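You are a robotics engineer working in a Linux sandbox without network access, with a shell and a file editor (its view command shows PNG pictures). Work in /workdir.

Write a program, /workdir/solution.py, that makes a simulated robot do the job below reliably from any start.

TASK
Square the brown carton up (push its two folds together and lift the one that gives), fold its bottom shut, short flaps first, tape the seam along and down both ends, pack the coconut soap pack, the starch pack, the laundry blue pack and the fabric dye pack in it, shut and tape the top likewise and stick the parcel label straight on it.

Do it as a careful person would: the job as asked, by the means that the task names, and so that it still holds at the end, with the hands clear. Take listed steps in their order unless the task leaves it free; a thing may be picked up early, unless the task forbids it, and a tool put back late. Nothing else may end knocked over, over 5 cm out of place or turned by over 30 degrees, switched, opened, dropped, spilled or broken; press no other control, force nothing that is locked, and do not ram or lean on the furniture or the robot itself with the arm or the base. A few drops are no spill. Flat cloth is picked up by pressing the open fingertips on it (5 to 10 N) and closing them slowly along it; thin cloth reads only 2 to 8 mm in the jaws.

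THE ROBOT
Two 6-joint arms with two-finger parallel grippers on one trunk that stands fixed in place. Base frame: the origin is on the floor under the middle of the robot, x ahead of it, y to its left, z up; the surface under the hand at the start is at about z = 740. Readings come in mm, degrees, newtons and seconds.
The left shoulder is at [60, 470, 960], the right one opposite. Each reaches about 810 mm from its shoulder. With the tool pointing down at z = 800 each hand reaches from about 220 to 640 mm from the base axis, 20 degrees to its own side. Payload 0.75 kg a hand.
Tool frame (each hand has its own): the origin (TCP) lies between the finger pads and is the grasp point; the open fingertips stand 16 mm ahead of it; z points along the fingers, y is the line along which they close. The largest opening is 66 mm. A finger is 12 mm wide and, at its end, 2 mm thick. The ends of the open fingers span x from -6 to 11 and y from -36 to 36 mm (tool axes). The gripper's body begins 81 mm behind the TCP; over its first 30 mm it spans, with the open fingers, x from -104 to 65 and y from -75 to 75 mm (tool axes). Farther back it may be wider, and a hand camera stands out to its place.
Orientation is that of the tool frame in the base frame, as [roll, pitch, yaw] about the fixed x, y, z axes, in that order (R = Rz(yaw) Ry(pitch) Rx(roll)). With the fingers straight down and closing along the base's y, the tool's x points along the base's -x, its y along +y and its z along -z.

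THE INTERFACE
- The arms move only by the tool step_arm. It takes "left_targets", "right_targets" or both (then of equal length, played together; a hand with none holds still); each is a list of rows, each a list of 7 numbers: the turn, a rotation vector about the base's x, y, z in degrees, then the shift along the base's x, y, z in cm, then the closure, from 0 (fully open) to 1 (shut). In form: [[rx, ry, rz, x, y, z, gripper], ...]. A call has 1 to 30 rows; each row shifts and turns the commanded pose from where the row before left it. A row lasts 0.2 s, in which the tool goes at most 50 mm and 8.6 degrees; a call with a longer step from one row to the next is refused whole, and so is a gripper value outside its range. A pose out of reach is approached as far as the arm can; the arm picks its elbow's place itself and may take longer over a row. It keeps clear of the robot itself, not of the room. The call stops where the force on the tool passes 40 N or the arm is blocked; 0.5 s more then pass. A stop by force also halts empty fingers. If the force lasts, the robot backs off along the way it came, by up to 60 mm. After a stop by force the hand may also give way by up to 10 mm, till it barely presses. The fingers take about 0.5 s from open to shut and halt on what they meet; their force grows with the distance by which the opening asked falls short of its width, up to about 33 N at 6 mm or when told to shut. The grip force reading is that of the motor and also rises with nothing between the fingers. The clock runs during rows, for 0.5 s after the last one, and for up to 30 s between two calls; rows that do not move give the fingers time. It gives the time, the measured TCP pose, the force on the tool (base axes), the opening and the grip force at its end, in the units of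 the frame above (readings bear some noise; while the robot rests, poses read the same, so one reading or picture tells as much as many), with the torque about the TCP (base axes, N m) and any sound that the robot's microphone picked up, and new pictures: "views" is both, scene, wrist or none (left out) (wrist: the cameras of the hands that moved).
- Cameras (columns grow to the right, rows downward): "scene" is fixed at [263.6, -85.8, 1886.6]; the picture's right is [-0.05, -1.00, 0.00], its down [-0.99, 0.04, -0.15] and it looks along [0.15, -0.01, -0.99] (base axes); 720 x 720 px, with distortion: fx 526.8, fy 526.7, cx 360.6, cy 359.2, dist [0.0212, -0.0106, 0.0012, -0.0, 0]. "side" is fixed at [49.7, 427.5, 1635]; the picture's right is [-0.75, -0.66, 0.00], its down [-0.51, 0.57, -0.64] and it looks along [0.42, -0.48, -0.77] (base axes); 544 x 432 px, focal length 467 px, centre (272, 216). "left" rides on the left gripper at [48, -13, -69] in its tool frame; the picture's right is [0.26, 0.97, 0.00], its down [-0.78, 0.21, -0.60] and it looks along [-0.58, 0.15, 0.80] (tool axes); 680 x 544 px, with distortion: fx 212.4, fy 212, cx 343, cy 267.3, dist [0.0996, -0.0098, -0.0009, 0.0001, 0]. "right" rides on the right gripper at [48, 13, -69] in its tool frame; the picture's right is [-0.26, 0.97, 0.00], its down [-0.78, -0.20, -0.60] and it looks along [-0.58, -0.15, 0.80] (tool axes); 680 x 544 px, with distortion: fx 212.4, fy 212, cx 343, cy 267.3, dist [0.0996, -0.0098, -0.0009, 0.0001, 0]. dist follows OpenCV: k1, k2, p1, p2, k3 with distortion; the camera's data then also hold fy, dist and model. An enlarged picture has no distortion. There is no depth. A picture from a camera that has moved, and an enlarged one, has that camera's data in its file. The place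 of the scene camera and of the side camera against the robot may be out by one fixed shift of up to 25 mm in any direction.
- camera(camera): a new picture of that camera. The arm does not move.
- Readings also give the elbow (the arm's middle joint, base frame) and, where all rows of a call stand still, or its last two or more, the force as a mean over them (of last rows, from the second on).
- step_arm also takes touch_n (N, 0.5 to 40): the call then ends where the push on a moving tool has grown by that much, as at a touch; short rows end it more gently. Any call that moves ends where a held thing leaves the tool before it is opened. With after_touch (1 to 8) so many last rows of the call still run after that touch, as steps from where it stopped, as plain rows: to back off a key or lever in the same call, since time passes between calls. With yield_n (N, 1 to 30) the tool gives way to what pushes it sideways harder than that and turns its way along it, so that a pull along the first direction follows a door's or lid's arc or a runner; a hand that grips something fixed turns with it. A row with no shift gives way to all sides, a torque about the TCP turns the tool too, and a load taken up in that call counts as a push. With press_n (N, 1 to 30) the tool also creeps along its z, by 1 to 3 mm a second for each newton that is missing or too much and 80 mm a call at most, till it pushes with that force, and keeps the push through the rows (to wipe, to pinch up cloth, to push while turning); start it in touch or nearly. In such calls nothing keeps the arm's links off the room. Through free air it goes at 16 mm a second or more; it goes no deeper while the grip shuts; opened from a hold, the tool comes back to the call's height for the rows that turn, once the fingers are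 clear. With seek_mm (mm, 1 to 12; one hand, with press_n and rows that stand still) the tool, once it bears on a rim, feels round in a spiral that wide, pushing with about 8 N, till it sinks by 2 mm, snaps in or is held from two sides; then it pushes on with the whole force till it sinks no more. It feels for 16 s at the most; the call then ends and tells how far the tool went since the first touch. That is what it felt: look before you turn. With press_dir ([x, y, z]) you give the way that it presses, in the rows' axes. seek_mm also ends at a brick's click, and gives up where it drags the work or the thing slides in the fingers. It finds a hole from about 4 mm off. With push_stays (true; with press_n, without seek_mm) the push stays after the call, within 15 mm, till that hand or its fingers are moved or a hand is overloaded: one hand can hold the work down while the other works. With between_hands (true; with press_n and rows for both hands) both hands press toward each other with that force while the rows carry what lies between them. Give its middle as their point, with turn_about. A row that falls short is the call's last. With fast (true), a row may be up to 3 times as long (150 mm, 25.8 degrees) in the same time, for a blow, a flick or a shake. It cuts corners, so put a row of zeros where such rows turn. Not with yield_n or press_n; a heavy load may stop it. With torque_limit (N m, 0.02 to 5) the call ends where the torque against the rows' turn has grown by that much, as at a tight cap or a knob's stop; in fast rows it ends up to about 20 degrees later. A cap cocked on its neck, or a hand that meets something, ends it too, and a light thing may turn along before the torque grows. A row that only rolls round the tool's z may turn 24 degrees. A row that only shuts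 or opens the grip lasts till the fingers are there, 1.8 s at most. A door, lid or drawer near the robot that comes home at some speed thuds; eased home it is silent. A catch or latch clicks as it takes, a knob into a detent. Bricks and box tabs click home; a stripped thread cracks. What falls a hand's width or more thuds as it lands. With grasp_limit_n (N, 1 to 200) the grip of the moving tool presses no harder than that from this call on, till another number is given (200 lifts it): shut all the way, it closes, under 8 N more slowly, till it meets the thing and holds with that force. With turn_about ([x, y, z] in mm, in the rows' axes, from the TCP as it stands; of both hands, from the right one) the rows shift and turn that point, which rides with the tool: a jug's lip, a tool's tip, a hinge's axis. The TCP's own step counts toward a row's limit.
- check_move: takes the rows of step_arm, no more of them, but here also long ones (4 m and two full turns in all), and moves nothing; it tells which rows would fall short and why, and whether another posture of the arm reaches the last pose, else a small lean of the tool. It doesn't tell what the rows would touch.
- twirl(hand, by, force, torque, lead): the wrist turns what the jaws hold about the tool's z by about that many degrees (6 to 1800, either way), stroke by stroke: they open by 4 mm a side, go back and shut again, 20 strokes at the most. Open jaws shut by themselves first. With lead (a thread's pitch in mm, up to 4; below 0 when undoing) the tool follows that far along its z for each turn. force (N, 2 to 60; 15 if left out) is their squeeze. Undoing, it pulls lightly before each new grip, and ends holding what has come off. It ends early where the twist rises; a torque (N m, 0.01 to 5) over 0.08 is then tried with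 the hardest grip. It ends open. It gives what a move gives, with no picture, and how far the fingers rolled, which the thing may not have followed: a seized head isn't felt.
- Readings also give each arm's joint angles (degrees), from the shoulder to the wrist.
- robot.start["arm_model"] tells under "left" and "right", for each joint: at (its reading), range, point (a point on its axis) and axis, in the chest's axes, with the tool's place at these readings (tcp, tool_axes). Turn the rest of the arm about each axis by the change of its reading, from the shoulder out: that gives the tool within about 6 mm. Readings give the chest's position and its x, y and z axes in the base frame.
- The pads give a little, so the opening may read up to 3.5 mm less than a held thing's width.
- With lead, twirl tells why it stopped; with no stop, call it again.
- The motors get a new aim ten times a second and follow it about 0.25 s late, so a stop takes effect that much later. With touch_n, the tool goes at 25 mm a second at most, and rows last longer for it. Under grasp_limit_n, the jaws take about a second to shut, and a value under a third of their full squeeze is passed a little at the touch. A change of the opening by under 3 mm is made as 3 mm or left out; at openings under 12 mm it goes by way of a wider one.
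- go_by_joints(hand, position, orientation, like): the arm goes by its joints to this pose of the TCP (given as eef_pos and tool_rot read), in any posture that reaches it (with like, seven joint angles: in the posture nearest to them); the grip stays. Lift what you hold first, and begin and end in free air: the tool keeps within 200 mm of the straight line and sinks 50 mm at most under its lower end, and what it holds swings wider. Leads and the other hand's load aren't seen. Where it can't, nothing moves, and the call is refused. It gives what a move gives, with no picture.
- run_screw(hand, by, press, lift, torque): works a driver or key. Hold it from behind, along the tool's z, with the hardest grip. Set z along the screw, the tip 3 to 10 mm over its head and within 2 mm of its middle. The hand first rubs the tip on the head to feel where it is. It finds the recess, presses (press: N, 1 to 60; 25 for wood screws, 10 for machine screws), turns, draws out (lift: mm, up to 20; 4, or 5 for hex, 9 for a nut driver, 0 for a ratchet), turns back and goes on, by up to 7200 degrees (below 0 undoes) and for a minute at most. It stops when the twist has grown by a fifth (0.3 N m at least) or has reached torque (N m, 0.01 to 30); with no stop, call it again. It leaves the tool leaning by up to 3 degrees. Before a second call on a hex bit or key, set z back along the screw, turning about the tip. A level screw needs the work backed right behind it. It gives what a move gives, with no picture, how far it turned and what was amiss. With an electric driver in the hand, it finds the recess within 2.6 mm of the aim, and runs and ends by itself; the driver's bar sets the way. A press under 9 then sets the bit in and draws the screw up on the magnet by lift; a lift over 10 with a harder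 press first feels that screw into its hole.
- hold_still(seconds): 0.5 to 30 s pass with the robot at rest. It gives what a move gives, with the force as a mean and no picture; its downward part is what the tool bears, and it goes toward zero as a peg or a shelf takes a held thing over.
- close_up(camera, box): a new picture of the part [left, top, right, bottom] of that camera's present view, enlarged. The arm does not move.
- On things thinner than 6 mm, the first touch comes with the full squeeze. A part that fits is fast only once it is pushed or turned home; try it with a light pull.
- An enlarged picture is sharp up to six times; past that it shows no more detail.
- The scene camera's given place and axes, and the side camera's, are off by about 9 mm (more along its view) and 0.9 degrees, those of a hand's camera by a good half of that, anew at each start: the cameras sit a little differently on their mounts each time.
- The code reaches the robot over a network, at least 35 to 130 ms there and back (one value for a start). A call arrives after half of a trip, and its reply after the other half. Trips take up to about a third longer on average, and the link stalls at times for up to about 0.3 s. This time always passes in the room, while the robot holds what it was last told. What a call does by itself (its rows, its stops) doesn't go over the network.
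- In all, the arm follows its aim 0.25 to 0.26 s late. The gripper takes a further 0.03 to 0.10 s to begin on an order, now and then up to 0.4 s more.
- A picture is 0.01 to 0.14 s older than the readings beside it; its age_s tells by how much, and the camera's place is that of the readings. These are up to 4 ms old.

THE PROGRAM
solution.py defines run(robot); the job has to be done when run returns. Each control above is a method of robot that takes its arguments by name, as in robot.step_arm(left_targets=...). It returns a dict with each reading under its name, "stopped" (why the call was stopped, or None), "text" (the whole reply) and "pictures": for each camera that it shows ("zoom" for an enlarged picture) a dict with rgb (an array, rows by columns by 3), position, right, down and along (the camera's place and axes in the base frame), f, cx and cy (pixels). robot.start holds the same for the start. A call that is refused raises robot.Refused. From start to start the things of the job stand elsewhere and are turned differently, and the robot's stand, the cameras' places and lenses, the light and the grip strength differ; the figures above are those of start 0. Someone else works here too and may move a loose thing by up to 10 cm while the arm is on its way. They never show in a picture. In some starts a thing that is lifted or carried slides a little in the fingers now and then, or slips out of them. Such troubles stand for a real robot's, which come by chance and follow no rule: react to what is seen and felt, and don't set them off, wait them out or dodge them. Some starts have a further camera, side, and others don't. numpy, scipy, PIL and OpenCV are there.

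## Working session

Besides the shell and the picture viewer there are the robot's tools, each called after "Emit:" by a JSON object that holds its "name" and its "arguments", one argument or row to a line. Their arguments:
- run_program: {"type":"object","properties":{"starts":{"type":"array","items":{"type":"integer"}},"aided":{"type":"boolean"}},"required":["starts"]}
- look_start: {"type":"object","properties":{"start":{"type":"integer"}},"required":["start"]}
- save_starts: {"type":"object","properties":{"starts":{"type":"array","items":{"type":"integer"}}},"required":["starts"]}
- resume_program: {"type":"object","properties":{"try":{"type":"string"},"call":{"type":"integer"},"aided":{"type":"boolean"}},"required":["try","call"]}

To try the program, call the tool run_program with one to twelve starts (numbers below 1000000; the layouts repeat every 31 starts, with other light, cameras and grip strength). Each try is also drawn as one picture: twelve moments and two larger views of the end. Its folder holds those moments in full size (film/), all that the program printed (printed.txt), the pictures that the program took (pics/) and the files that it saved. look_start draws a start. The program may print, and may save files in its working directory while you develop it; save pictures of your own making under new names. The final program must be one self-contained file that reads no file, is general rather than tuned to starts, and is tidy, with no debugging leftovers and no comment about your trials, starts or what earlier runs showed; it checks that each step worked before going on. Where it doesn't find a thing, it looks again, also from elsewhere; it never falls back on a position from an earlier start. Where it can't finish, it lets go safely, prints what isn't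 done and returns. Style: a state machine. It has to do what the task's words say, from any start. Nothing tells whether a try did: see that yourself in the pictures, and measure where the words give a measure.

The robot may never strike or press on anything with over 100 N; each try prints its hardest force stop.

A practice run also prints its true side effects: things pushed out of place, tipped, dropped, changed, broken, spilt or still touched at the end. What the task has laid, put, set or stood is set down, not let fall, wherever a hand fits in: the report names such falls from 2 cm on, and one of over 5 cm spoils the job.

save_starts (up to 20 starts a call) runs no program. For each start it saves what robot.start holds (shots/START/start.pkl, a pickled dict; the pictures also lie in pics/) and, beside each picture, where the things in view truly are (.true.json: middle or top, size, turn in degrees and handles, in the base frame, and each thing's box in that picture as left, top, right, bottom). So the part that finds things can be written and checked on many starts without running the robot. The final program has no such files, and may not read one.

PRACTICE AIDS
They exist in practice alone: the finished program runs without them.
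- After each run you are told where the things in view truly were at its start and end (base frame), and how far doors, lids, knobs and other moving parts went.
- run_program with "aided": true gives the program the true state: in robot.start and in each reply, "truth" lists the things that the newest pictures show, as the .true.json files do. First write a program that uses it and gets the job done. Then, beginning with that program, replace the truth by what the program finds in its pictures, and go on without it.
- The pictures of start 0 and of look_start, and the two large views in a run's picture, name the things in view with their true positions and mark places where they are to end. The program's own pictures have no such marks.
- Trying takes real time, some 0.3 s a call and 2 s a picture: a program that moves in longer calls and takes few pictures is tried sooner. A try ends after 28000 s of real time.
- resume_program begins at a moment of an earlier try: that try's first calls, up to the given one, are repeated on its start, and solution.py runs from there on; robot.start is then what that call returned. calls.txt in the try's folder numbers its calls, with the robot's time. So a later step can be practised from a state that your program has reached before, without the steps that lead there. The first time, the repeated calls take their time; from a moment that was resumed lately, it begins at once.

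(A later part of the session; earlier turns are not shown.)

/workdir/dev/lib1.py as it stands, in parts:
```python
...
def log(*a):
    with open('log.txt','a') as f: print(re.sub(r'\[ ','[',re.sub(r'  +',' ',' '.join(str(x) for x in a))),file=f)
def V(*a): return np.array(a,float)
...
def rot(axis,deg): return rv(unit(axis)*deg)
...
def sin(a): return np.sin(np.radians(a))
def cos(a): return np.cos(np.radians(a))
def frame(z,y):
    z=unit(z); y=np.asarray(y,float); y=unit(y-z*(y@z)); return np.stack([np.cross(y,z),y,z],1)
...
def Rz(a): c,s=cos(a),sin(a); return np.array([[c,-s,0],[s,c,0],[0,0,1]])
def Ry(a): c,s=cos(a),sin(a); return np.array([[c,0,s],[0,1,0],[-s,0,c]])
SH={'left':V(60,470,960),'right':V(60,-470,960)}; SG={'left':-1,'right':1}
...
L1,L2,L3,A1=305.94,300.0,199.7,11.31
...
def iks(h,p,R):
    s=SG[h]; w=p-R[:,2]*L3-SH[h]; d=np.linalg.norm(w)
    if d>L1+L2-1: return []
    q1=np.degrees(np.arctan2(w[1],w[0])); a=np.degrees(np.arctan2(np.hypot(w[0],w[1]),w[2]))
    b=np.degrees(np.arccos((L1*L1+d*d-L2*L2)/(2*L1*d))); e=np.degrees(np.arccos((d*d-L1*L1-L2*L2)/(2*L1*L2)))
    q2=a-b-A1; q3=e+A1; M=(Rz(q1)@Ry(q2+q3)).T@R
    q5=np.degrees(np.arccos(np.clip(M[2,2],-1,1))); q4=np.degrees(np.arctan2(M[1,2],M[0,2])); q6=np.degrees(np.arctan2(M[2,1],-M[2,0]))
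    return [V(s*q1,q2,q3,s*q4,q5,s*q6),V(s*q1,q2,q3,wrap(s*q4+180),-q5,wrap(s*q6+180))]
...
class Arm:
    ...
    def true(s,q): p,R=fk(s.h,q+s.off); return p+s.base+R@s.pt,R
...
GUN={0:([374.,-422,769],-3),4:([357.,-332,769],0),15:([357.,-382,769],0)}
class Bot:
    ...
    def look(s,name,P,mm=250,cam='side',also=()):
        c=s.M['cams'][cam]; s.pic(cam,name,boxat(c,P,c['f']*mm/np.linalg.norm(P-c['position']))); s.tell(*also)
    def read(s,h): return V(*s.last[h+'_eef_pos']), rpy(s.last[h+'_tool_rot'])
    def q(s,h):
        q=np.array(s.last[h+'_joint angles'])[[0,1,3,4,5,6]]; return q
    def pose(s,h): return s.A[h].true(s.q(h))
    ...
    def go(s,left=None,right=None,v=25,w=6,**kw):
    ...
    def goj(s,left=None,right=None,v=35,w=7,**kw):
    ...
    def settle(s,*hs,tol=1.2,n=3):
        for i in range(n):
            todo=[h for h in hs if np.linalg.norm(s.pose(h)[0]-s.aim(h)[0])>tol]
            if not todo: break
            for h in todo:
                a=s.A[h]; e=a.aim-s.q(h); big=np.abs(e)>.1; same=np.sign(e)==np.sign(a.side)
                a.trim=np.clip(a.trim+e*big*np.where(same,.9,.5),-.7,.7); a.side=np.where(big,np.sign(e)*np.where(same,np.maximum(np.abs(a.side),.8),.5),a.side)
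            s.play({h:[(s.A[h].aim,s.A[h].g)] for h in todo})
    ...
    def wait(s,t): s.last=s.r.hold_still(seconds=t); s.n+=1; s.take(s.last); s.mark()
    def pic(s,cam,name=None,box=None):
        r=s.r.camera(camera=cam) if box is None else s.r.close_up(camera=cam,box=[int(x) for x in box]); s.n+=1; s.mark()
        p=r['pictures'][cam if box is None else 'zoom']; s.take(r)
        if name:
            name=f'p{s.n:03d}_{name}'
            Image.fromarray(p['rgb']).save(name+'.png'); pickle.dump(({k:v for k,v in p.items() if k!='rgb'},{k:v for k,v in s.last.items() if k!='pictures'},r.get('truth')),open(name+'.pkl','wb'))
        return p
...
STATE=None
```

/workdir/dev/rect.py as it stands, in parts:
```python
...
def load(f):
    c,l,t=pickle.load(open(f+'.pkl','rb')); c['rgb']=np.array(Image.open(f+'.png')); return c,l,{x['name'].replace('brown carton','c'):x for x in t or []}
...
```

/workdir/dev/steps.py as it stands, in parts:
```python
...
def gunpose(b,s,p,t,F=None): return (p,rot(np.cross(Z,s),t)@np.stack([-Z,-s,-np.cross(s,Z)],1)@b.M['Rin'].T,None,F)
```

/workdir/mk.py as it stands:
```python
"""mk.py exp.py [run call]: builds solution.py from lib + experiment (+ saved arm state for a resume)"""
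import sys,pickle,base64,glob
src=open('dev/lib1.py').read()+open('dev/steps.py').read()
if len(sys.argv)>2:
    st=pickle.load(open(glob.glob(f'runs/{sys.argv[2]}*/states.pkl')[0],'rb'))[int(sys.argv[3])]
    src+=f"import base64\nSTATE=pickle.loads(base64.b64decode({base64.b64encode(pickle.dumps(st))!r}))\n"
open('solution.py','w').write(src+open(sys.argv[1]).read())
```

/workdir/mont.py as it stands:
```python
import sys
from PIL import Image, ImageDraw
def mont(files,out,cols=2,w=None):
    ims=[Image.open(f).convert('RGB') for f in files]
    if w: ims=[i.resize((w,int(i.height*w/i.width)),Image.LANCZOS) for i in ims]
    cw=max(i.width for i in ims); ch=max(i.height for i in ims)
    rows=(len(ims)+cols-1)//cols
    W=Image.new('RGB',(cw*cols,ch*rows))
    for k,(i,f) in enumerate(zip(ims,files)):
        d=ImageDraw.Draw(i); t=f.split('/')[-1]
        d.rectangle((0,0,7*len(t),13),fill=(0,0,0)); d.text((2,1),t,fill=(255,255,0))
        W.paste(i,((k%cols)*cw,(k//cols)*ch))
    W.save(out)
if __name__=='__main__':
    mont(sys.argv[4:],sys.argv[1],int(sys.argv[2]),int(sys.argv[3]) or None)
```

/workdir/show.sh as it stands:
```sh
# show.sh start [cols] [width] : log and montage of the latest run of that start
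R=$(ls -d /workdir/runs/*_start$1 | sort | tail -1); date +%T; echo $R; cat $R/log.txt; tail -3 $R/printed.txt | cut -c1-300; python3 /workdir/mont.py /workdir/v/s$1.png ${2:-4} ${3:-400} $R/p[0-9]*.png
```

View /workdir/v/a.png

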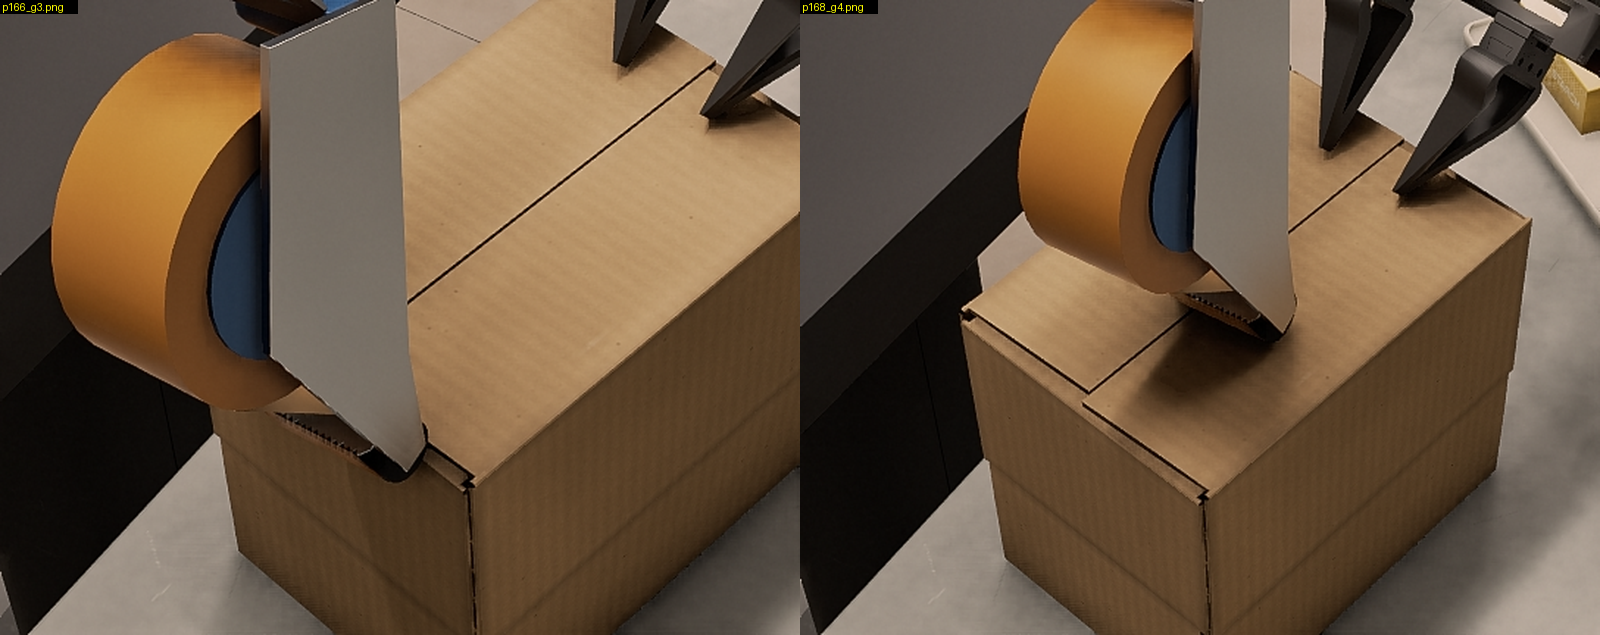

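```bash
cd /workdir
python3 - <<'EOF'
import json,glob,numpy as np,pickle
for f in sorted(glob.glob('shots/*/pics/*.true.json')):
    d=json.load(open(f)); d=d if isinstance(d,list) else d.get('things',d)
    for t in d:
        if 'gun' in t['name'] and 'scene' in f:
            a=np.radians(t['yaw']); v=np.array(t['centre'])-t['handles'][0]; print(f[6:8],np.round([v[0]*np.cos(a)+v[1]*np.sin(a),-v[0]*np.sin(a)+v[1]*np.cos(a),v[2]],1),t['size'],t['foot_top_z'],end=' | ')
c,l,t=pickle.load(open('runs/011_start0/p011_r0.pkl','rb'))
print([x for x in t if 'gun' in x['name']])
EOF
cat >> dev/steps.py <<'EOF'
def takegun(b,t=33):
    H,yaw=GUN[b.M['start']]; a=b.A['right']
    gx=Rz(yaw)@X; gy=np.cross(Z,gx); R=frame(-Z*cos(t)+gx*sin(t),gy); G=V(*H)+gx*55.5-Z*9
    b.goj(right=(G+Z*120,R,0.),say=False); b.go(right=(G,R),v=15,say=False); b.settle('right'); b.go(right=[(None,None,1.)]*4)
    Rin=R.T@np.stack([gx,gy,Z],1); b.M['Rin']=Rin; b.M['G']=(G,R); a.wt=4.5; a.com=Rin@V(55,10,9)
    b.go(right=(G+Z*150,R),v=12); a.pt=Rin@V(182,-38,9)
def inhand(b,fix=True):
    a=b.A['right']; p,R=b.pose('right'); p=p-R@a.pt; t=b.truth['gun']
    H=R.T@(V(*t['handles'][0])-p); d=R.T@(V(*t['centre'])-V(*t['handles'][0]))
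    tw=np.degrees(np.arctan2(-d[0],d[2])); Rin=b.M['Rin']; old=np.degrees(np.arctan2(-Rin[0,0],Rin[2,0]))
    Rin=Ry(old-tw)@Rin; pt=H+Rin@V(237.5,-38,0); log('  inhand angle',round(90-tw,1),'H',H,'d',Rin.T@d,'pt',pt,'was',a.pt)
    if fix: b.M['Rin']=Rin; a.pt=pt
EOF
cat > dev/e13.py <<'EOF'
def run(robot):
    b=Bot(robot,STATE); T,u,n=b.M['seam']; T=T+n*3
    try:
        takegun(b); g=lambda a,z,t,F=0: gunpose(b,-u,T+u*a+Z*z,t,F)
        b.go(right=g(190,40,-15),v=25); b.pic('right','w'); b.pic('side'); inhand(b)
        b.go(right=g(140,-55,-15),v=15); b.settle('right'); b.look('g0',T+u*100,150,also=['gun']); inhand(b,False)
        b.go(right=g(125.5,-55,-15,-u*4),v=4); b.look('g1',T+u*100,150,also=['gun']); inhand(b,False)
        b.go(right=g(125.5,0,-15,-u*3),v=6); b.look('g2',T+u*100,150,also=['gun'])
        b.go(right=[g(126,17,-10),g(100,19,0),g(95,12,10,-Z*10)],v=6); b.look('g3',T+u*80,150,also=['gun']); inhand(b,False)
        b.go(right=g(20,12,10,-Z*10),v=8); b.look('g4',T+u*50,150,also=['gun']); inhand(b,False)
    except AssertionError as e: log('ERR',e)
EOF
python3 mk.py dev/e13.py 030_start15 147
```

```text
14 [94. 17.  0.] [307.0, 125.0, 58.0] [740.0, 798.0] | 18 [93.3 16.4  0. ] [307.0, 125.0, 58.0] [740.0, 798.0] | 19 [93.2 16.9  0. ] [307.0, 125.0, 58.0] [740.0, 798.0] | 2/ [93.4 17.5  0. ] [307.0, 125.0, 58.0] [740.0, 798.0] | 24 [93.9 17.7  0. ] [307.0, 125.0, 58.0] [740.0, 798.0] | 25 [94. 18.  0.] [307.0, 125.0, 58.0] [740.0, 798.0] | 27 [94. 17.  0.] [307.0, 125.0, 58.0] [740.0, 798.0] | 28 [93.9 16.8  0. ] [307.0, 125.0, 58.0] [740.0, 798.0] | 9/ [94.  17.6  0. ] [307.0, 125.0, 58.0] [740.0, 798.0] | [{'name': 'blue tape gun', 'centre': [469.0, -409.0, 769.0], 'size': [307.0, 125.0, 58.0], 'yaw': -3.0, 'tilt': 0, 'foot_top_z': [740.0, 798.0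], 'handles': [[375.0, -423.0, 769.0]]}]
```

Emit:
{"name": "resume_program", "arguments": {
  "try": "030_start15",
  "call": 147,
  "aided": true
}}

```text
start 15: the program ran to its end; ended at 505 s after 23 calls; force stops 0; side effects: tape gun is still touched; carton back bottom is still touched; carton front bottom is still touched; picture: runs/031_start15/film.png
truly, at the start (base frame, mm): brown carton middle [446.0, -10.0, 742.0], turned -90.0 degrees; coconut soap pack middle [427.0, 347.0, 762.0], turned -34.0 degrees; brown carton inside top [401.0, -10.0, 818.0], turned -90.0 degrees; starch pack middle [377.0, 274.0, 761.0], turned -34.0 degrees; laundry blue pack middle [533.0, 274.0, 759.0], turned -34.0 degrees; fabric dye pack middle [483.0, 202.0, 758.0], turned -34.0 degrees; parcel label middle [420.0, -522.0, 815.0], turned -90.0 degrees; brown carton back bottom flap middle [357.0, -160.0, 751.0], turned to 0.0 degrees (shut 90.0, open 0.0); brown carton back wall middle [446.0, -160.0, 751.0], turned to 178.0 degrees (shut 90.0, open 0.0); brown carton front bottom flap middle [357.0, -10.0, 742.0], turned to 0.0 degrees (shut 90.0, open 0.0); brown carton left bottom flap middle [361.0, 25.0, 748.0], turned to 0.0 degrees (shut 90.0, open 0.0); goods tray middle [455.0, 274.0, 745.0], turned -124.0 degrees; brown carton left wall middle [446.0, 25.0, 748.0], turned to 2.0 degrees (shut 90.0, open 0.0); brown carton back top flap middle [535.0, -160.0, 751.0], turned to 0.0 degrees (shut 90.0, open 0.0); brown carton front top flap middle [535.0, -10.0, 742.0], turned to 0.0 degrees (shut 90.0, open 0.0); brown carton left top flap middle [531.0, 25.0, 748.0], turned to 0.0 degrees (shut 90.0, open 0.0)
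truly, at the end (base frame, mm): brown carton middle [314.0, -98.0, 866.0], turned -100.0 degrees; coconut soap pack middle [427.0, 347.0, 762.0], turned -34.0 degrees; brown carton inside top [389.0, -111.0, 911.0], turned -100.0 degrees; starch pack middle [377.0, 274.0, 761.0], turned -34.0 degrees; laundry blue pack middle [533.0, 274.0, 759.0], turned -34.0 degrees; fabric dye pack middle [483.0, 202.0, 758.0], turned -34.0 degrees; parcel label middle [420.0, -522.0, 815.0], turned -90.0 degrees; brown carton left bottom flap middle [400.0, -41.0, 913.0], turned to 90.2 degrees (shut 90.0, open 0.0); blue tape gun middle [379.0, -163.0, 1079.0], turned -103.0 degrees; brown carton left wall middle [408.0, -4.0, 866.0], turned to 87.4 degrees (shut 90.0, open 0.0); brown carton front bottom flap middle [351.0, -104.0, 917.0], turned to 90.3 degrees (shut 90.0, open 0.0); brown carton back bottom flap middle [426.0, -124.0, 917.0], turned to 90.3 degrees (shut 90.0, open 0.0); brown carton back wall middle [464.0, -131.0, 866.0], turned to 92.6 degrees (shut 90.0, open 0.0); brown carton right bottom flap middle [377.0, -187.0, 913.0], turned to 90.0 degrees (shut 90.0, open 0.0); brown carton front top flap middle [312.0, -97.0, 778.0], turned to -2.4 degrees (shut 90.0, open 0.0); brown carton back top flap middle [461.0, -130.0, 778.0], turned to 3.3 degrees (shut 90.0, open 0.0)
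truly, parts that move: brown carton back bottom flap turns from 90 (shut) to 0 (open) degrees: 0 at the start, 0 to 90.3 on the way, 90.3 at the end; brown carton back wall turns from 90 (shut) to 0 (open) degrees: 178 at the start, 92.6 to 178 on the way, 92.6 at the end; brown carton front bottom flap turns from 90 (shut) to 0 (open) degrees: 0 at the start, 0 to 90.3 on the way, 90.3 at the end; brown carton left bottom flap turns from 90 (shut) to 0 (open) degrees: 0 at the start, 0 to 90.2 on the way, 90.2 at the end; brown carton left wall turns from 90 (shut) to 0 (open) degrees: 2 at the start, 2 to 87.4 on the way, 87.4 at the end; brown carton back top flap turns from 90 (shut) to 0 (open) degrees: 0 at the start, 0 to 3.4 on the way, 3.3 at the end; brown carton front top flap turns from 90 (shut) to 0 (open) degrees: 0 at the start, -2.4 to 0.4 on the way, -2.4 at the end; brown carton left top flap turns from 90 (shut) to 0 (open) degrees: 0 at the start, 0 to 0 on the way, 0 at the end
```

```bash
cd /workdir; sh show.sh 15 3 520 | grep -v TRUTH
```

```text
18:37:01
/workdir/runs/031_start15
#150 t478 r p[414 -381 761] e[1 1 1] er0.6 F[-5 -3 10] g66.0
#151 t478 r p[414 -381 761] e[1 1 1] er0.6 F[-4 -1 9] g66.0
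#152 t479 r p[414 -381 761] e[1 1 1] er0.7 F[-6 1 8] g66.0
#153 t481 r p[415 -383 761] e[2 -1 1] er0.3 F[-2 0 8] g21.7
#154 t484 r p[411 -386 909] e[-1 -4 -1] er0.7 F[2 -1 -13] g21.7
#155 t490 r p[356 -304 955] e[0 -3 -5] er1.1 F[-4 -6 -11] g21.7
 inhand angle 36.4 H [41.6 -0. -36.9] d [93.4 18.6 0. ] pt [-149.6 -38. 104. ] was [-157.5 -38. 91.6]
#158 t493 r p[363 -253 860] e[-1 -1 -5] er1.0 F[-1 -1 1] g21.7
#159 t493 r p[363 -253 862] e[-1 -1 -3] er0.8 F[8 7 -5] g21.7
#160 t494 r p[366 -252 869] e[2 0 4] er0.6 F[7 8 -4] g21.7
#161 t495 r p[364 -252 868] e[0 0 3] er0.4 F[1 -3 0] g21.7
 inhand angle 36.6 H [42. 1.1 -37.6] d [93.8 17.3 -0. ] pt [-148.6 -36.9 104.1] was [-149.6 -38. 104. ]
#163 t496 r p[367 -232 868] e[0 6 3] er1.1 F[-6 -8 -7] g21.7
 inhand angle 36.8 H [41.3 0.6 -37.3] d [93.8 17.4 0. ] pt [-148.8 -37.4 105. ] was [-149.6 -38. 104. ]
#165 t499 r p[366 -231 928] e[0 7 8] er1.6 F[4 2 -11] g21.7
#167 t502 r p[368 -207 927] e[-4 1 -5] er1.0 F[-4 -10 -6] g21.7
 inhand angle 36.6 H [42.1 1.4 -36.7] d [93.8 18.2 0. ] pt [-148.5 -36.6 105. ] was [-149.6 -38. 104. ]
#169 t505 r p[383 -133 927] e[-1 1 -5] er0.6 F[-5 -12 -5] g21.7
 inhand angle 36.0 H [41.4 1.8 -36.2] d [92.6 17.3 -0. ] pt [-150.7 -36.2 103.5] was [-149.6 -38. 104. ]
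```

View /workdir/v/s15.png

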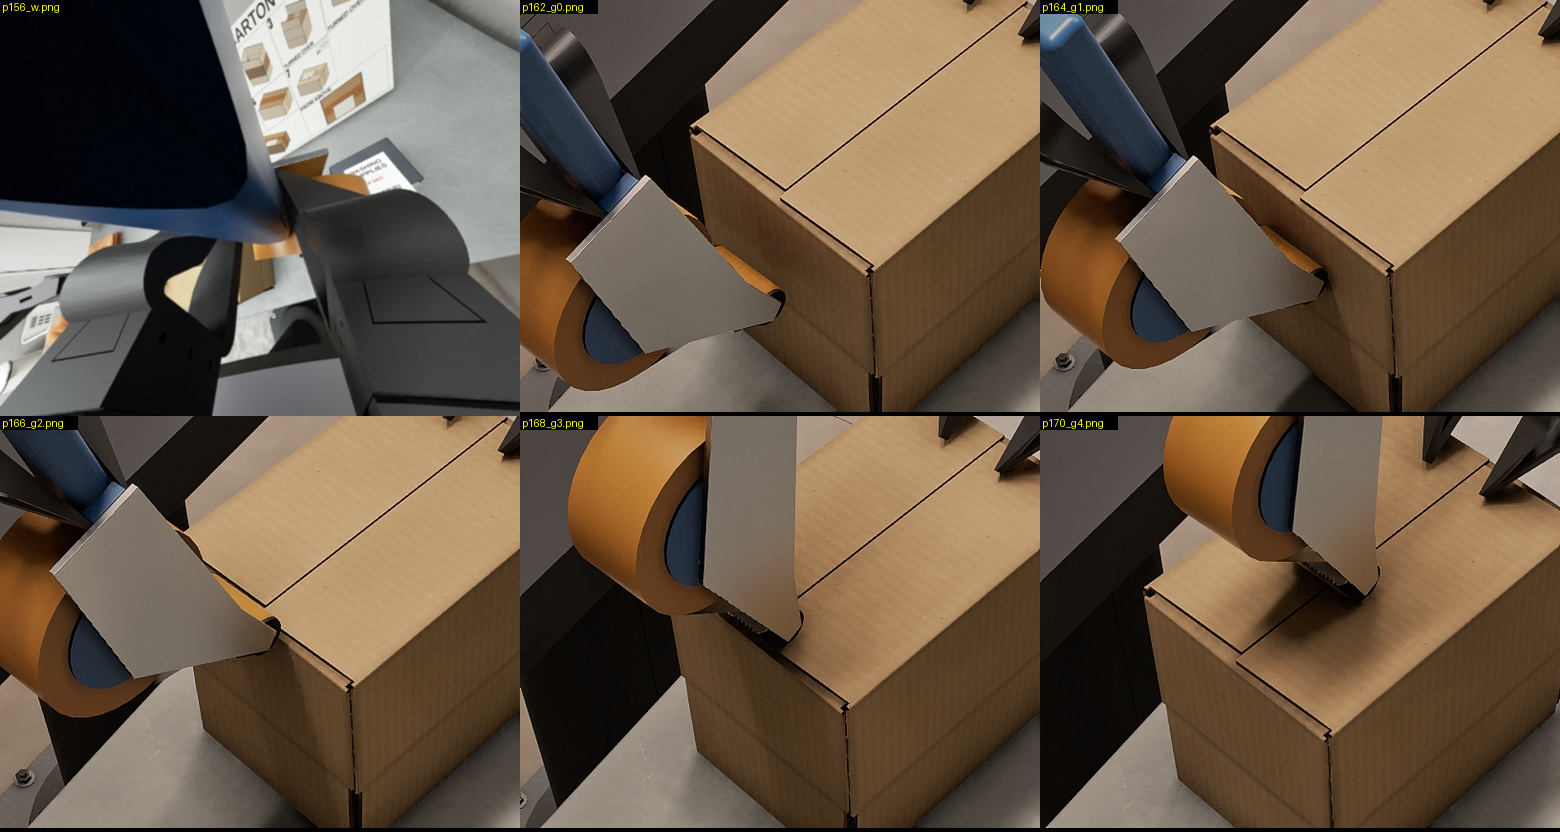

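```bash
cd /workdir
sed -i 's/V(237.5,-38,0)/V(235,-33,0)/; s/V(182,-38,9)/V(179.5,-33,9)/' dev/steps.py
cat > dev/e13.py <<'EOF'
def run(robot):
    b=Bot(robot,STATE); T,u,n=b.M['seam']; T=T+n*3
    try:
        g=lambda a,z,t,F=0: gunpose(b,-u,T+u*a+Z*z,t,F)
        b.pic('side'); inhand(b)
        b.go(right=g(125.5,-60,-15,-u*8),v=4); b.wait(1); b.look('g1',T+u*100,150,also=['gun']); inhand(b,False)
        b.go(right=g(125.5,-20,-15,-u*8),v=4); b.look('g2',T+u*100,150,also=['gun'])
        b.go(right=g(160,-20,-15,0),v=4); b.look('g3',T+u*100,150,also=['gun']); inhand(b,False)
        b.go(right=[g(150,30,0),g(90,30,10),g(90,12,10,-Z*22)],v=8); b.wait(1); b.look('g4',T+u*80,150,also=['gun']); inhand(b,False)
        b.go(right=g(30,12,10,-Z*22),v=6); b.look('g5',T+u*50,150,also=['gun']); inhand(b,False)
        b.go(right=g(30,12,-25,-Z*15),v=6); b.go(right=g(-20,12,-25,-Z*15),v=6); b.go(right=g(-20,40,0),v=6); b.look('g6',T+u*50,150,also=['gun']); inhand(b,False)
    except AssertionError as e: log('ERR',e)
EOF
python3 mk.py dev/e13.py 031_start15 162
```

```text
(no output)
```

Emit:
{"name": "resume_program", "arguments": {
  "try": "031_start15",
  "call": 162,
  "aided": true
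}}

```text
start 15: the program ran to its end; ended at 519 s after 17 calls; force stops 0; side effects: tape gun is still touched; carton back bottom is still touched; carton front bottom is still touched; picture: runs/032_start15/film.png
truly, at the start (base frame, mm): brown carton middle [446.0, -10.0, 742.0], turned -90.0 degrees; coconut soap pack middle [427.0, 347.0, 762.0], turned -34.0 degrees; brown carton inside top [401.0, -10.0, 818.0], turned -90.0 degrees; starch pack middle [377.0, 274.0, 761.0], turned -34.0 degrees; laundry blue pack middle [533.0, 274.0, 759.0], turned -34.0 degrees; fabric dye pack middle [483.0, 202.0, 758.0], turned -34.0 degrees; parcel label middle [420.0, -522.0, 815.0], turned -90.0 degrees; brown carton back bottom flap middle [357.0, -160.0, 751.0], turned to 0.0 degrees (shut 90.0, open 0.0); brown carton back wall middle [446.0, -160.0, 751.0], turned to 178.0 degrees (shut 90.0, open 0.0); brown carton front bottom flap middle [357.0, -10.0, 742.0], turned to 0.0 degrees (shut 90.0, open 0.0); brown carton left bottom flap middle [361.0, 25.0, 748.0], turned to 0.0 degrees (shut 90.0, open 0.0); goods tray middle [455.0, 274.0, 745.0], turned -124.0 degrees; brown carton left wall middle [446.0, 25.0, 748.0], turned to 2.0 degrees (shut 90.0, open 0.0); brown carton back top flap middle [535.0, -160.0, 751.0], turned to 0.0 degrees (shut 90.0, open 0.0); brown carton front top flap middle [535.0, -10.0, 742.0], turned to 0.0 degrees (shut 90.0, open 0.0); brown carton left top flap middle [531.0, 25.0, 748.0], turned to 0.0 degrees (shut 90.0, open 0.0)
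truly, at the end (base frame, mm): brown carton middle [313.0, -97.0, 866.0], turned -100.0 degrees; coconut soap pack middle [427.0, 347.0, 762.0], turned -34.0 degrees; brown carton inside top [389.0, -111.0, 911.0], turned -100.0 degrees; starch pack middle [377.0, 274.0, 761.0], turned -34.0 degrees; laundry blue pack middle [533.0, 274.0, 759.0], turned -34.0 degrees; fabric dye pack middle [483.0, 202.0, 758.0], turned -34.0 degrees; parcel label middle [420.0, -522.0, 815.0], turned -90.0 degrees; brown carton left bottom flap middle [400.0, -41.0, 913.0], turned to 90.5 degrees (shut 90.0, open 0.0); blue tape gun middle [385.0, -145.0, 1104.0], turned 95.0 degrees; brown carton left wall middle [408.0, -4.0, 866.0], turned to 87.4 degrees (shut 90.0, open 0.0); brown carton front bottom flap middle [351.0, -104.0, 917.0], turned to 90.3 degrees (shut 90.0, open 0.0); brown carton back bottom flap middle [426.0, -124.0, 917.0], turned to 90.4 degrees (shut 90.0, open 0.0); brown carton back wall middle [463.0, -131.0, 866.0], turned to 92.6 degrees (shut 90.0, open 0.0); brown carton right bottom flap middle [377.0, -187.0, 912.0], turned to 91.2 degrees (shut 90.0, open 0.0); brown carton front top flap middle [312.0, -97.0, 778.0], turned to -2.1 degrees (shut 90.0, open 0.0); brown carton back top flap middle [461.0, -130.0, 778.0], turned to 3.0 degrees (shut 90.0, open 0.0)
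truly, parts that move: brown carton back bottom flap turns from 90 (shut) to 0 (open) degrees: 0 at the start, 0 to 90.4 on the way, 90.4 at the end; brown carton back wall turns from 90 (shut) to 0 (open) degrees: 178 at the start, 92.6 to 178 on the way, 92.6 at the end; brown carton front bottom flap turns from 90 (shut) to 0 (open) degrees: 0 at the start, 0 to 90.3 on the way, 90.3 at the end; brown carton left bottom flap turns from 90 (shut) to 0 (open) degrees: 0 at the start, 0 to 90.7 on the way, 90.5 at the end; brown carton left wall turns from 90 (shut) to 0 (open) degrees: 2 at the start, 2 to 87.4 on the way, 87.4 at the end; brown carton back top flap turns from 90 (shut) to 0 (open) degrees: 0 at the start, 0 to 3.4 on the way, 3 at the end; brown carton front top flap turns from 90 (shut) to 0 (open) degrees: 0 at the start, -2.4 to 0 on the way, -2.1 at the end; brown carton left top flap turns from 90 (shut) to 0 (open) degrees: 0 at the start, 0 to 0 on the way, -0 at the end
```

```bash
cd /workdir; sh show.sh 15 3 520 | grep -v TRUTH
```

```text
18:42:42
/workdir/runs/032_start15
 inhand angle 36.6 H [42. 1.1 -37.6] d [93.8 17.3 -0. ] pt [-146.6 -31.9 102.6] was [-149.6 -38. 104. ]
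#164 t497 r p[366 -235 863] e[-1 2 3] er0.2 F[-5 -14 -7] g22.0
 inhand angle 36.7 H [41.4 -0.3 -36.5] d [93. 20.2 0. ] pt [-146.9 -33.3 104. ] was [-146.6 -31.9 102.6]
 NOTE {'heard': 'rip'}
#167 t501 r p[365 -232 906] e[-1 5 6] er1.3 F[3 -3 -13] g22.0
#169 t504 r p[361 -269 904] e[0 3 4] er0.7 F[7 6 -2] g22.0
 inhand angle 37.0 H [40.4 0. -36.6] d [93.2 19.6 0. ] pt [-147.2 -33. 104.9] was [-146.6 -31.9 102.6]
 NOTE {'heard': 'rip'}
#171 t508 r p[376 -204 931] e[4 -1 -1] er1.1 F[2 5 22] g22.0
 inhand angle 34.6 H [42. 1.6 -35.5] d [93. 17.8 -0. ] pt [-151.3 -31.4 98. ] was [-146.6 -31.9 102.6]
 NOTE {'heard': 'rip, rip'}
#174 t513 r p[387 -148 930] e[4 -5 -2] er1.2 F[-4 -12 9] g21.7
 inhand angle 34.6 H [42.9 1.6 -35.5] d [93.4 18.3 0. ] pt [-150.6 -31.4 97.9] was [-146.6 -31.9 102.6]
 NOTE {'heard': 'rip'}
#176 t515 r p[383 -147 927] e[0 -4 -5] er1.4 F[4 6 7] g22.0
 NOTE {'heard': 'rip, rip'}
#177 t517 r p[392 -98 923] e[1 -4 -9] er1.4 F[-4 -8 2] g22.3
#178 t519 r p[393 -94 964] e[1 1 4] er0.6 F[-5 -12 -10] g21.7
 inhand angle 36.9 H [41.9 2.4 -37. ] d [93.8 16.1 0. ] pt [-145.9 -30.6 104.2] was [-146.6 -31.9 102.6]
```

View /workdir/v/s15.png

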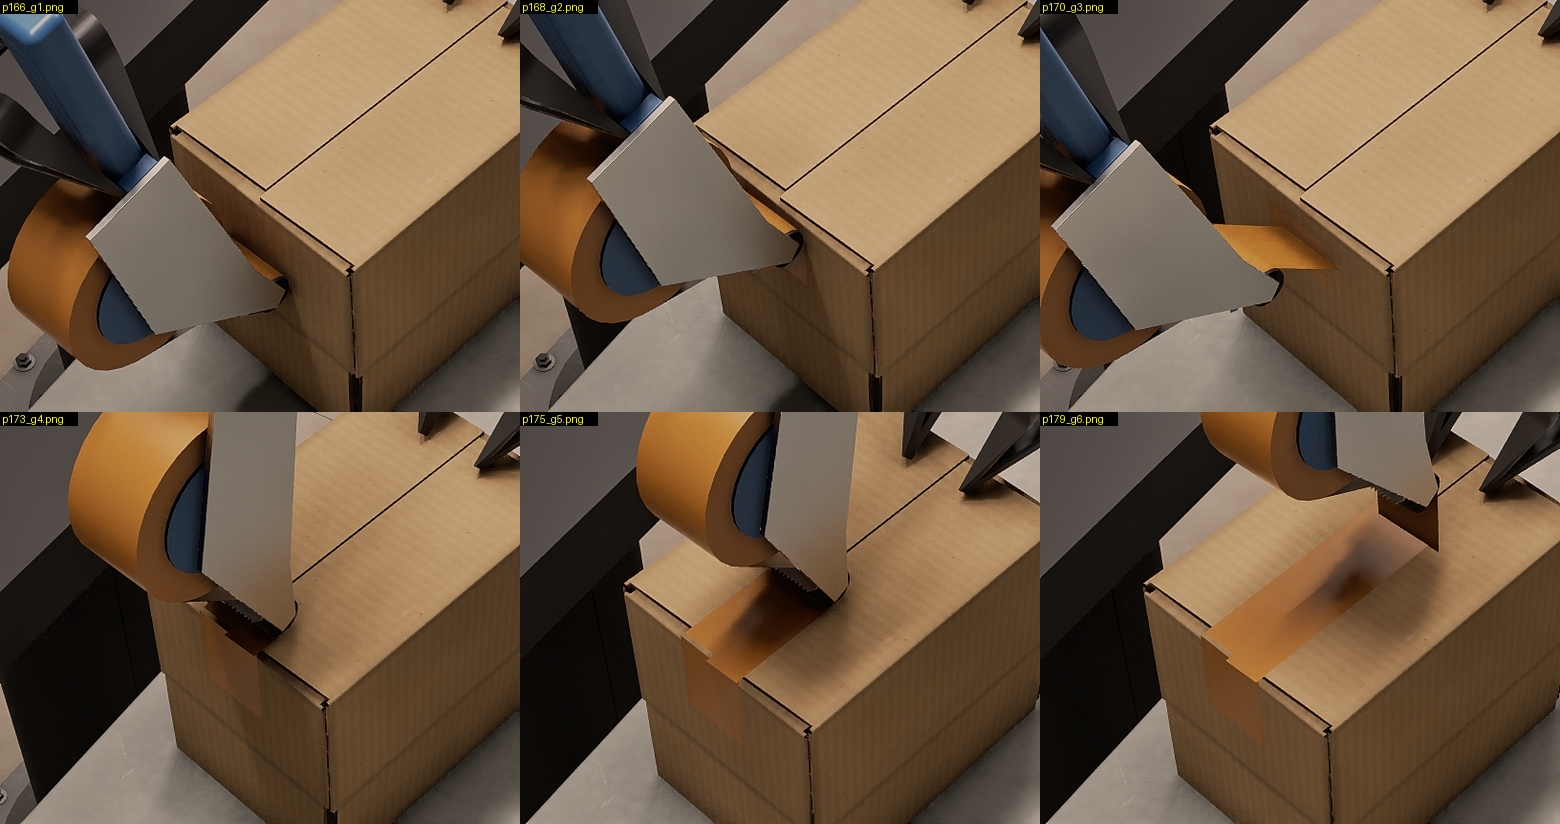

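```bash
cd /workdir
cat > dev/t.py <<'EOF'
exec(open('dev/lib1.py').read())
t=36.5; R0=frame(-Z*cos(t)+X*sin(t),Y); Rin=R0.T; pt=Rin@V(179.5,-33,9)
def pose(s,p,t): R=rot(np.cross(Z,s),t)@np.stack([-Z,-s,-np.cross(s,Z)],1)@Rin.T; return p-R@pt,R
def info(s,p,t):
    p,R=pose(s,p,t); w=p-R[:,2]*L3; d=np.linalg.norm(w-SH['right']); c=[q for q in iks('right',p,R) if q[4]>0]
    return f"{d:.0f}"+(f"({c[0][0]:.0f},{c[0][2]:.0f},{c[0][3]:.0f},{c[0][4]:.0f},{c[0][5]:.0f})" if c else '')
for top in (920,848):
  for C,yaw in (((388,-111),-100),((400,-110),-60),((420,-110),-45),((400,-160),-60),((420,-160),-45),((440,-140),-30),((400,-190),-90)):
    u=Rz(yaw)@X; T=V(*C,top)
    print(top,C,yaw,*[info(-u,T+u*a+Z*z,t) for a,z,t in ((126,-60,-10),(110,15,10),(-120,15,10),(-126,-70,25),(-126,-70,48))])
EOF
python3 dev/t.py
```

```text
920 (388, -111) -100 296(51,133,-61,49,-78) 435(61,99,-54,77,-105) 624 665 753
920 (400, -110) -60 380(18,114,47,22,136) 427(39,102,-24,34,-162) 509(71,77,-46,57,-129) 517(78,74,-59,63,-123) 579(85,45,-67,82,-141)
920 (420, -110) -45 455(15,94,53,38,121) 460(31,93,11,32,155) 472(66,89,-36,42,-146) 456(77,94,-63,46,-125) 497(87,81,-73,65,-130)
920 (400, -160) -60 370(9,116,55,28,124) 405(31,107,-14,31,-175) 470(69,90,-47,53,-129) 471(77,89,-62,59,-118) 531(85,69,-69,78,-131)
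920 (420, -160) -45 447(8,96,56,43,115) 442(24,98,21,33,141) 436(63,99,-34,38,-149) 411(75,106,-66,43,-121) 448(87,96,-76,63,-123)
920 (440, -140) -30 530(11,69,53,58,116) 495(22,82,36,44,121) 426(56,102,-5,30,173) 373(70,115,-66,25,-131) 380(86,114,-87,49,-118)
920 (400, -190) -90 275(20,137,-35,19,-127) 383(45,113,-50,57,-122) 535(66,67,-52,78,-115) 564(69,54,-58,85,-119) 644
848 (388, -111) -100 256(51,141,-77,42,-56) 394(61,110,-58,70,-93) 596(69,32,-54,92,-112) 650 745
848 (400, -110) -60 350(18,121,85,16,96) 385(39,113,-38,22,-147) 474(71,89,-54,49,-117) 497(78,81,-65,58,-111) 570(85,51,-69,79,-132)
848 (420, -110) -45 431(15,101,69,32,103) 421(31,103,17,19,147) 434(66,100,-48,32,-131) 433(77,100,-75,41,-108) 485(87,85,-78,62,-119)
848 (400, -160) -60 339(9,123,84,22,92) 360(31,118,-24,18,-164) 432(69,100,-56,45,-115) 449(77,96,-69,54,-105) 520(85,73,-71,74,-121)
848 (420, -160) -45 421(8,103,70,37,97) 401(24,108,33,21,128) 395(63,110,-48,28,-133) 386(75,112,-80,39,-102) 436(87,99,-82,61,-111)
848 (440, -140) -30 509(11,77,60,52,104) 459(22,93,47,35,107) 383(56,113,-8,16,177) 345(70,122,-97,23,-97) 365(86,117,-98,50,-101)
848 (400, -190) -90 232(20,146,-102,11,-58) 335(45,124,-59,48,-107) 502(66,79,-56,70,-103) 546(69,63,-59,79,-109) 636
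```

```bash
cd /workdir
python3 - <<'EOF'
import json,glob,numpy as np
rows=[]
for i in range(31):
    T={}
    for f in glob.glob(f'shots/{i}/pics/*.true.json'):
        d=json.load(open(f)); d=d if isinstance(d,list) else d.get('things',d)
        for t in d: T[t['name']]=t
    g=lambda k: (f"{T[k]['centre'][0]:.0f},{T[k]['centre'][1]:.0f},{T[k]['yaw']:.0f}" if k in T else '-')
    t=T['goods tray']; a=np.radians(t['yaw']); ymin=t['centre'][1]-abs(t['size'][0]/2*np.sin(a))-abs(t['size'][1]/2*np.cos(a))
    rows.append((T['brown carton']['centre'][1],f"{i} c {g('brown carton')} tray {g('goods tray')} ymin {ymin:.0f} gun {g('blue tape gun')} lab {g('parcel label')}"))
for r in sorted(rows): print(r[1])
EOF
```

```text
Traceback (most recent call last):
  File "<stdin>", line 9, in <module>
KeyError: 'goods tray'
```

```bash
cd /workdir; python3 - <<'EOF'
import json,glob,numpy as np
rows=[]
for i in range(31):
    T={}
    for f in glob.glob(f'shots/{i}/pics/*.true.json'):
        d=json.load(open(f)); d=d if isinstance(d,list) else d.get('things',d)
        for t in d: T[t['name']]=t
    g=lambda k: (f"{T[k]['centre'][0]:.0f},{T[k]['centre'][1]:.0f},{T[k]['yaw']:.0f}" if k in T else '-')
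    P=[t for k,t in T.items() if k.endswith(' pack')]; m=np.mean([t['centre'] for t in P],0)
    rows.append((T['brown carton']['centre'][1],f"{i} c {g('brown carton')} packs{len(P)} {m[0]:.0f},{m[1]:.0f},{P[0]['yaw']:.0f} gun {g('blue tape gun')} lab {g('parcel label')}"))
for r in sorted(rows): print(r[1])
EOF
```

```text
12 c 427,-72,-73 packs4 527,257,144 gun - lab 459,-578,-97
1 c 471,-69,-98 packs4 514,257,-145 gun - lab 486,-620,-89
19 c 427,-65,-98 packs4 541,252,-69 gun 431,-407,-3 lab 484,-558,-89
0 c 407,-59,-99 packs4 424,242,37 gun - lab 483,-575,-115
24 c 390,-56,-103 packs4 577,243,-35 gun 455,-390,7 lab 397,-621,-67
16 c 407,-42,-92 packs4 546,284,127 gun - lab 371,-566,-100
21 c 418,-16,-96 packs4 413,285,127 gun - lab 396,-535,-100
15 c 446,-10,-90 packs4 455,274,-34 gun - lab 420,-522,-90
17 c 414,-10,-83 packs4 460,284,127 gun - lab 448,-511,-88
26 c 446,-10,-90 packs4 413,272,-62 gun - lab 401,-515,-98
3 c 416,-8,-86 packs4 573,248,-168 gun - lab 451,-530,-75
13 c 423,9,-109 packs4 482,266,-179 gun - lab 391,-489,-90
2 c 475,11,-94 packs4 540,343,84 gun 487,-321,-10 lab 526,-507,-119
7 c 472,19,-84 packs4 463,350,-64 gun - lab 477,-470,-85
11 c 497,38,-121 packs4 619,355,38 gun - lab 420,-494,-68
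29 c 446,40,-90 packs4 497,380,-10 gun - lab 420,-472,-90
30 c 472,40,-88 packs4 554,357,142 gun - lab 445,-459,-103
4 c 446,40,-90 packs4 572,336,55 gun - lab 420,-472,-90
6 c 423,54,-92 packs4 509,353,-6 gun - lab 380,-461,-112
18 c 467,72,-87 packs4 610,386,-105 gun 473,-254,1 lab 532,-427,-95
22 c 395,77,-95 packs4 472,409,103 gun - lab 354,-454,-69
28 c 436,77,-101 packs4 500,410,-178 gun 495,-274,14 lab 406,-469,-73
5 c 453,85,-94 packs4 513,367,-153 gun - lab 483,-486,-70
10 c 446,90,-90 packs4 438,393,162 gun - lab 420,-422,-90
27 c 496,90,-90 packs4 520,366,77 gun 501,-265,0 lab 470,-422,-90
8 c 421,91,-83 packs4 524,339,-170 gun - lab 378,-420,-84
23 c 425,93,-76 packs4 564,362,167 gun - lab 485,-436,-87
20 c 425,113,-79 packs4 537,419,-113 gun - lab 427,-404,-76
25 c 395,128,-65 packs4 530,467,-170 gun 450,-186,0 lab 415,-413,-104
14 c 446,140,-90 packs4 576,455,131 gun 451,-215,0 lab 420,-372,-90
9 c 430,148,-87 packs4 490,452,-90 gun 426,-200,-4 lab 411,-402,-83
```

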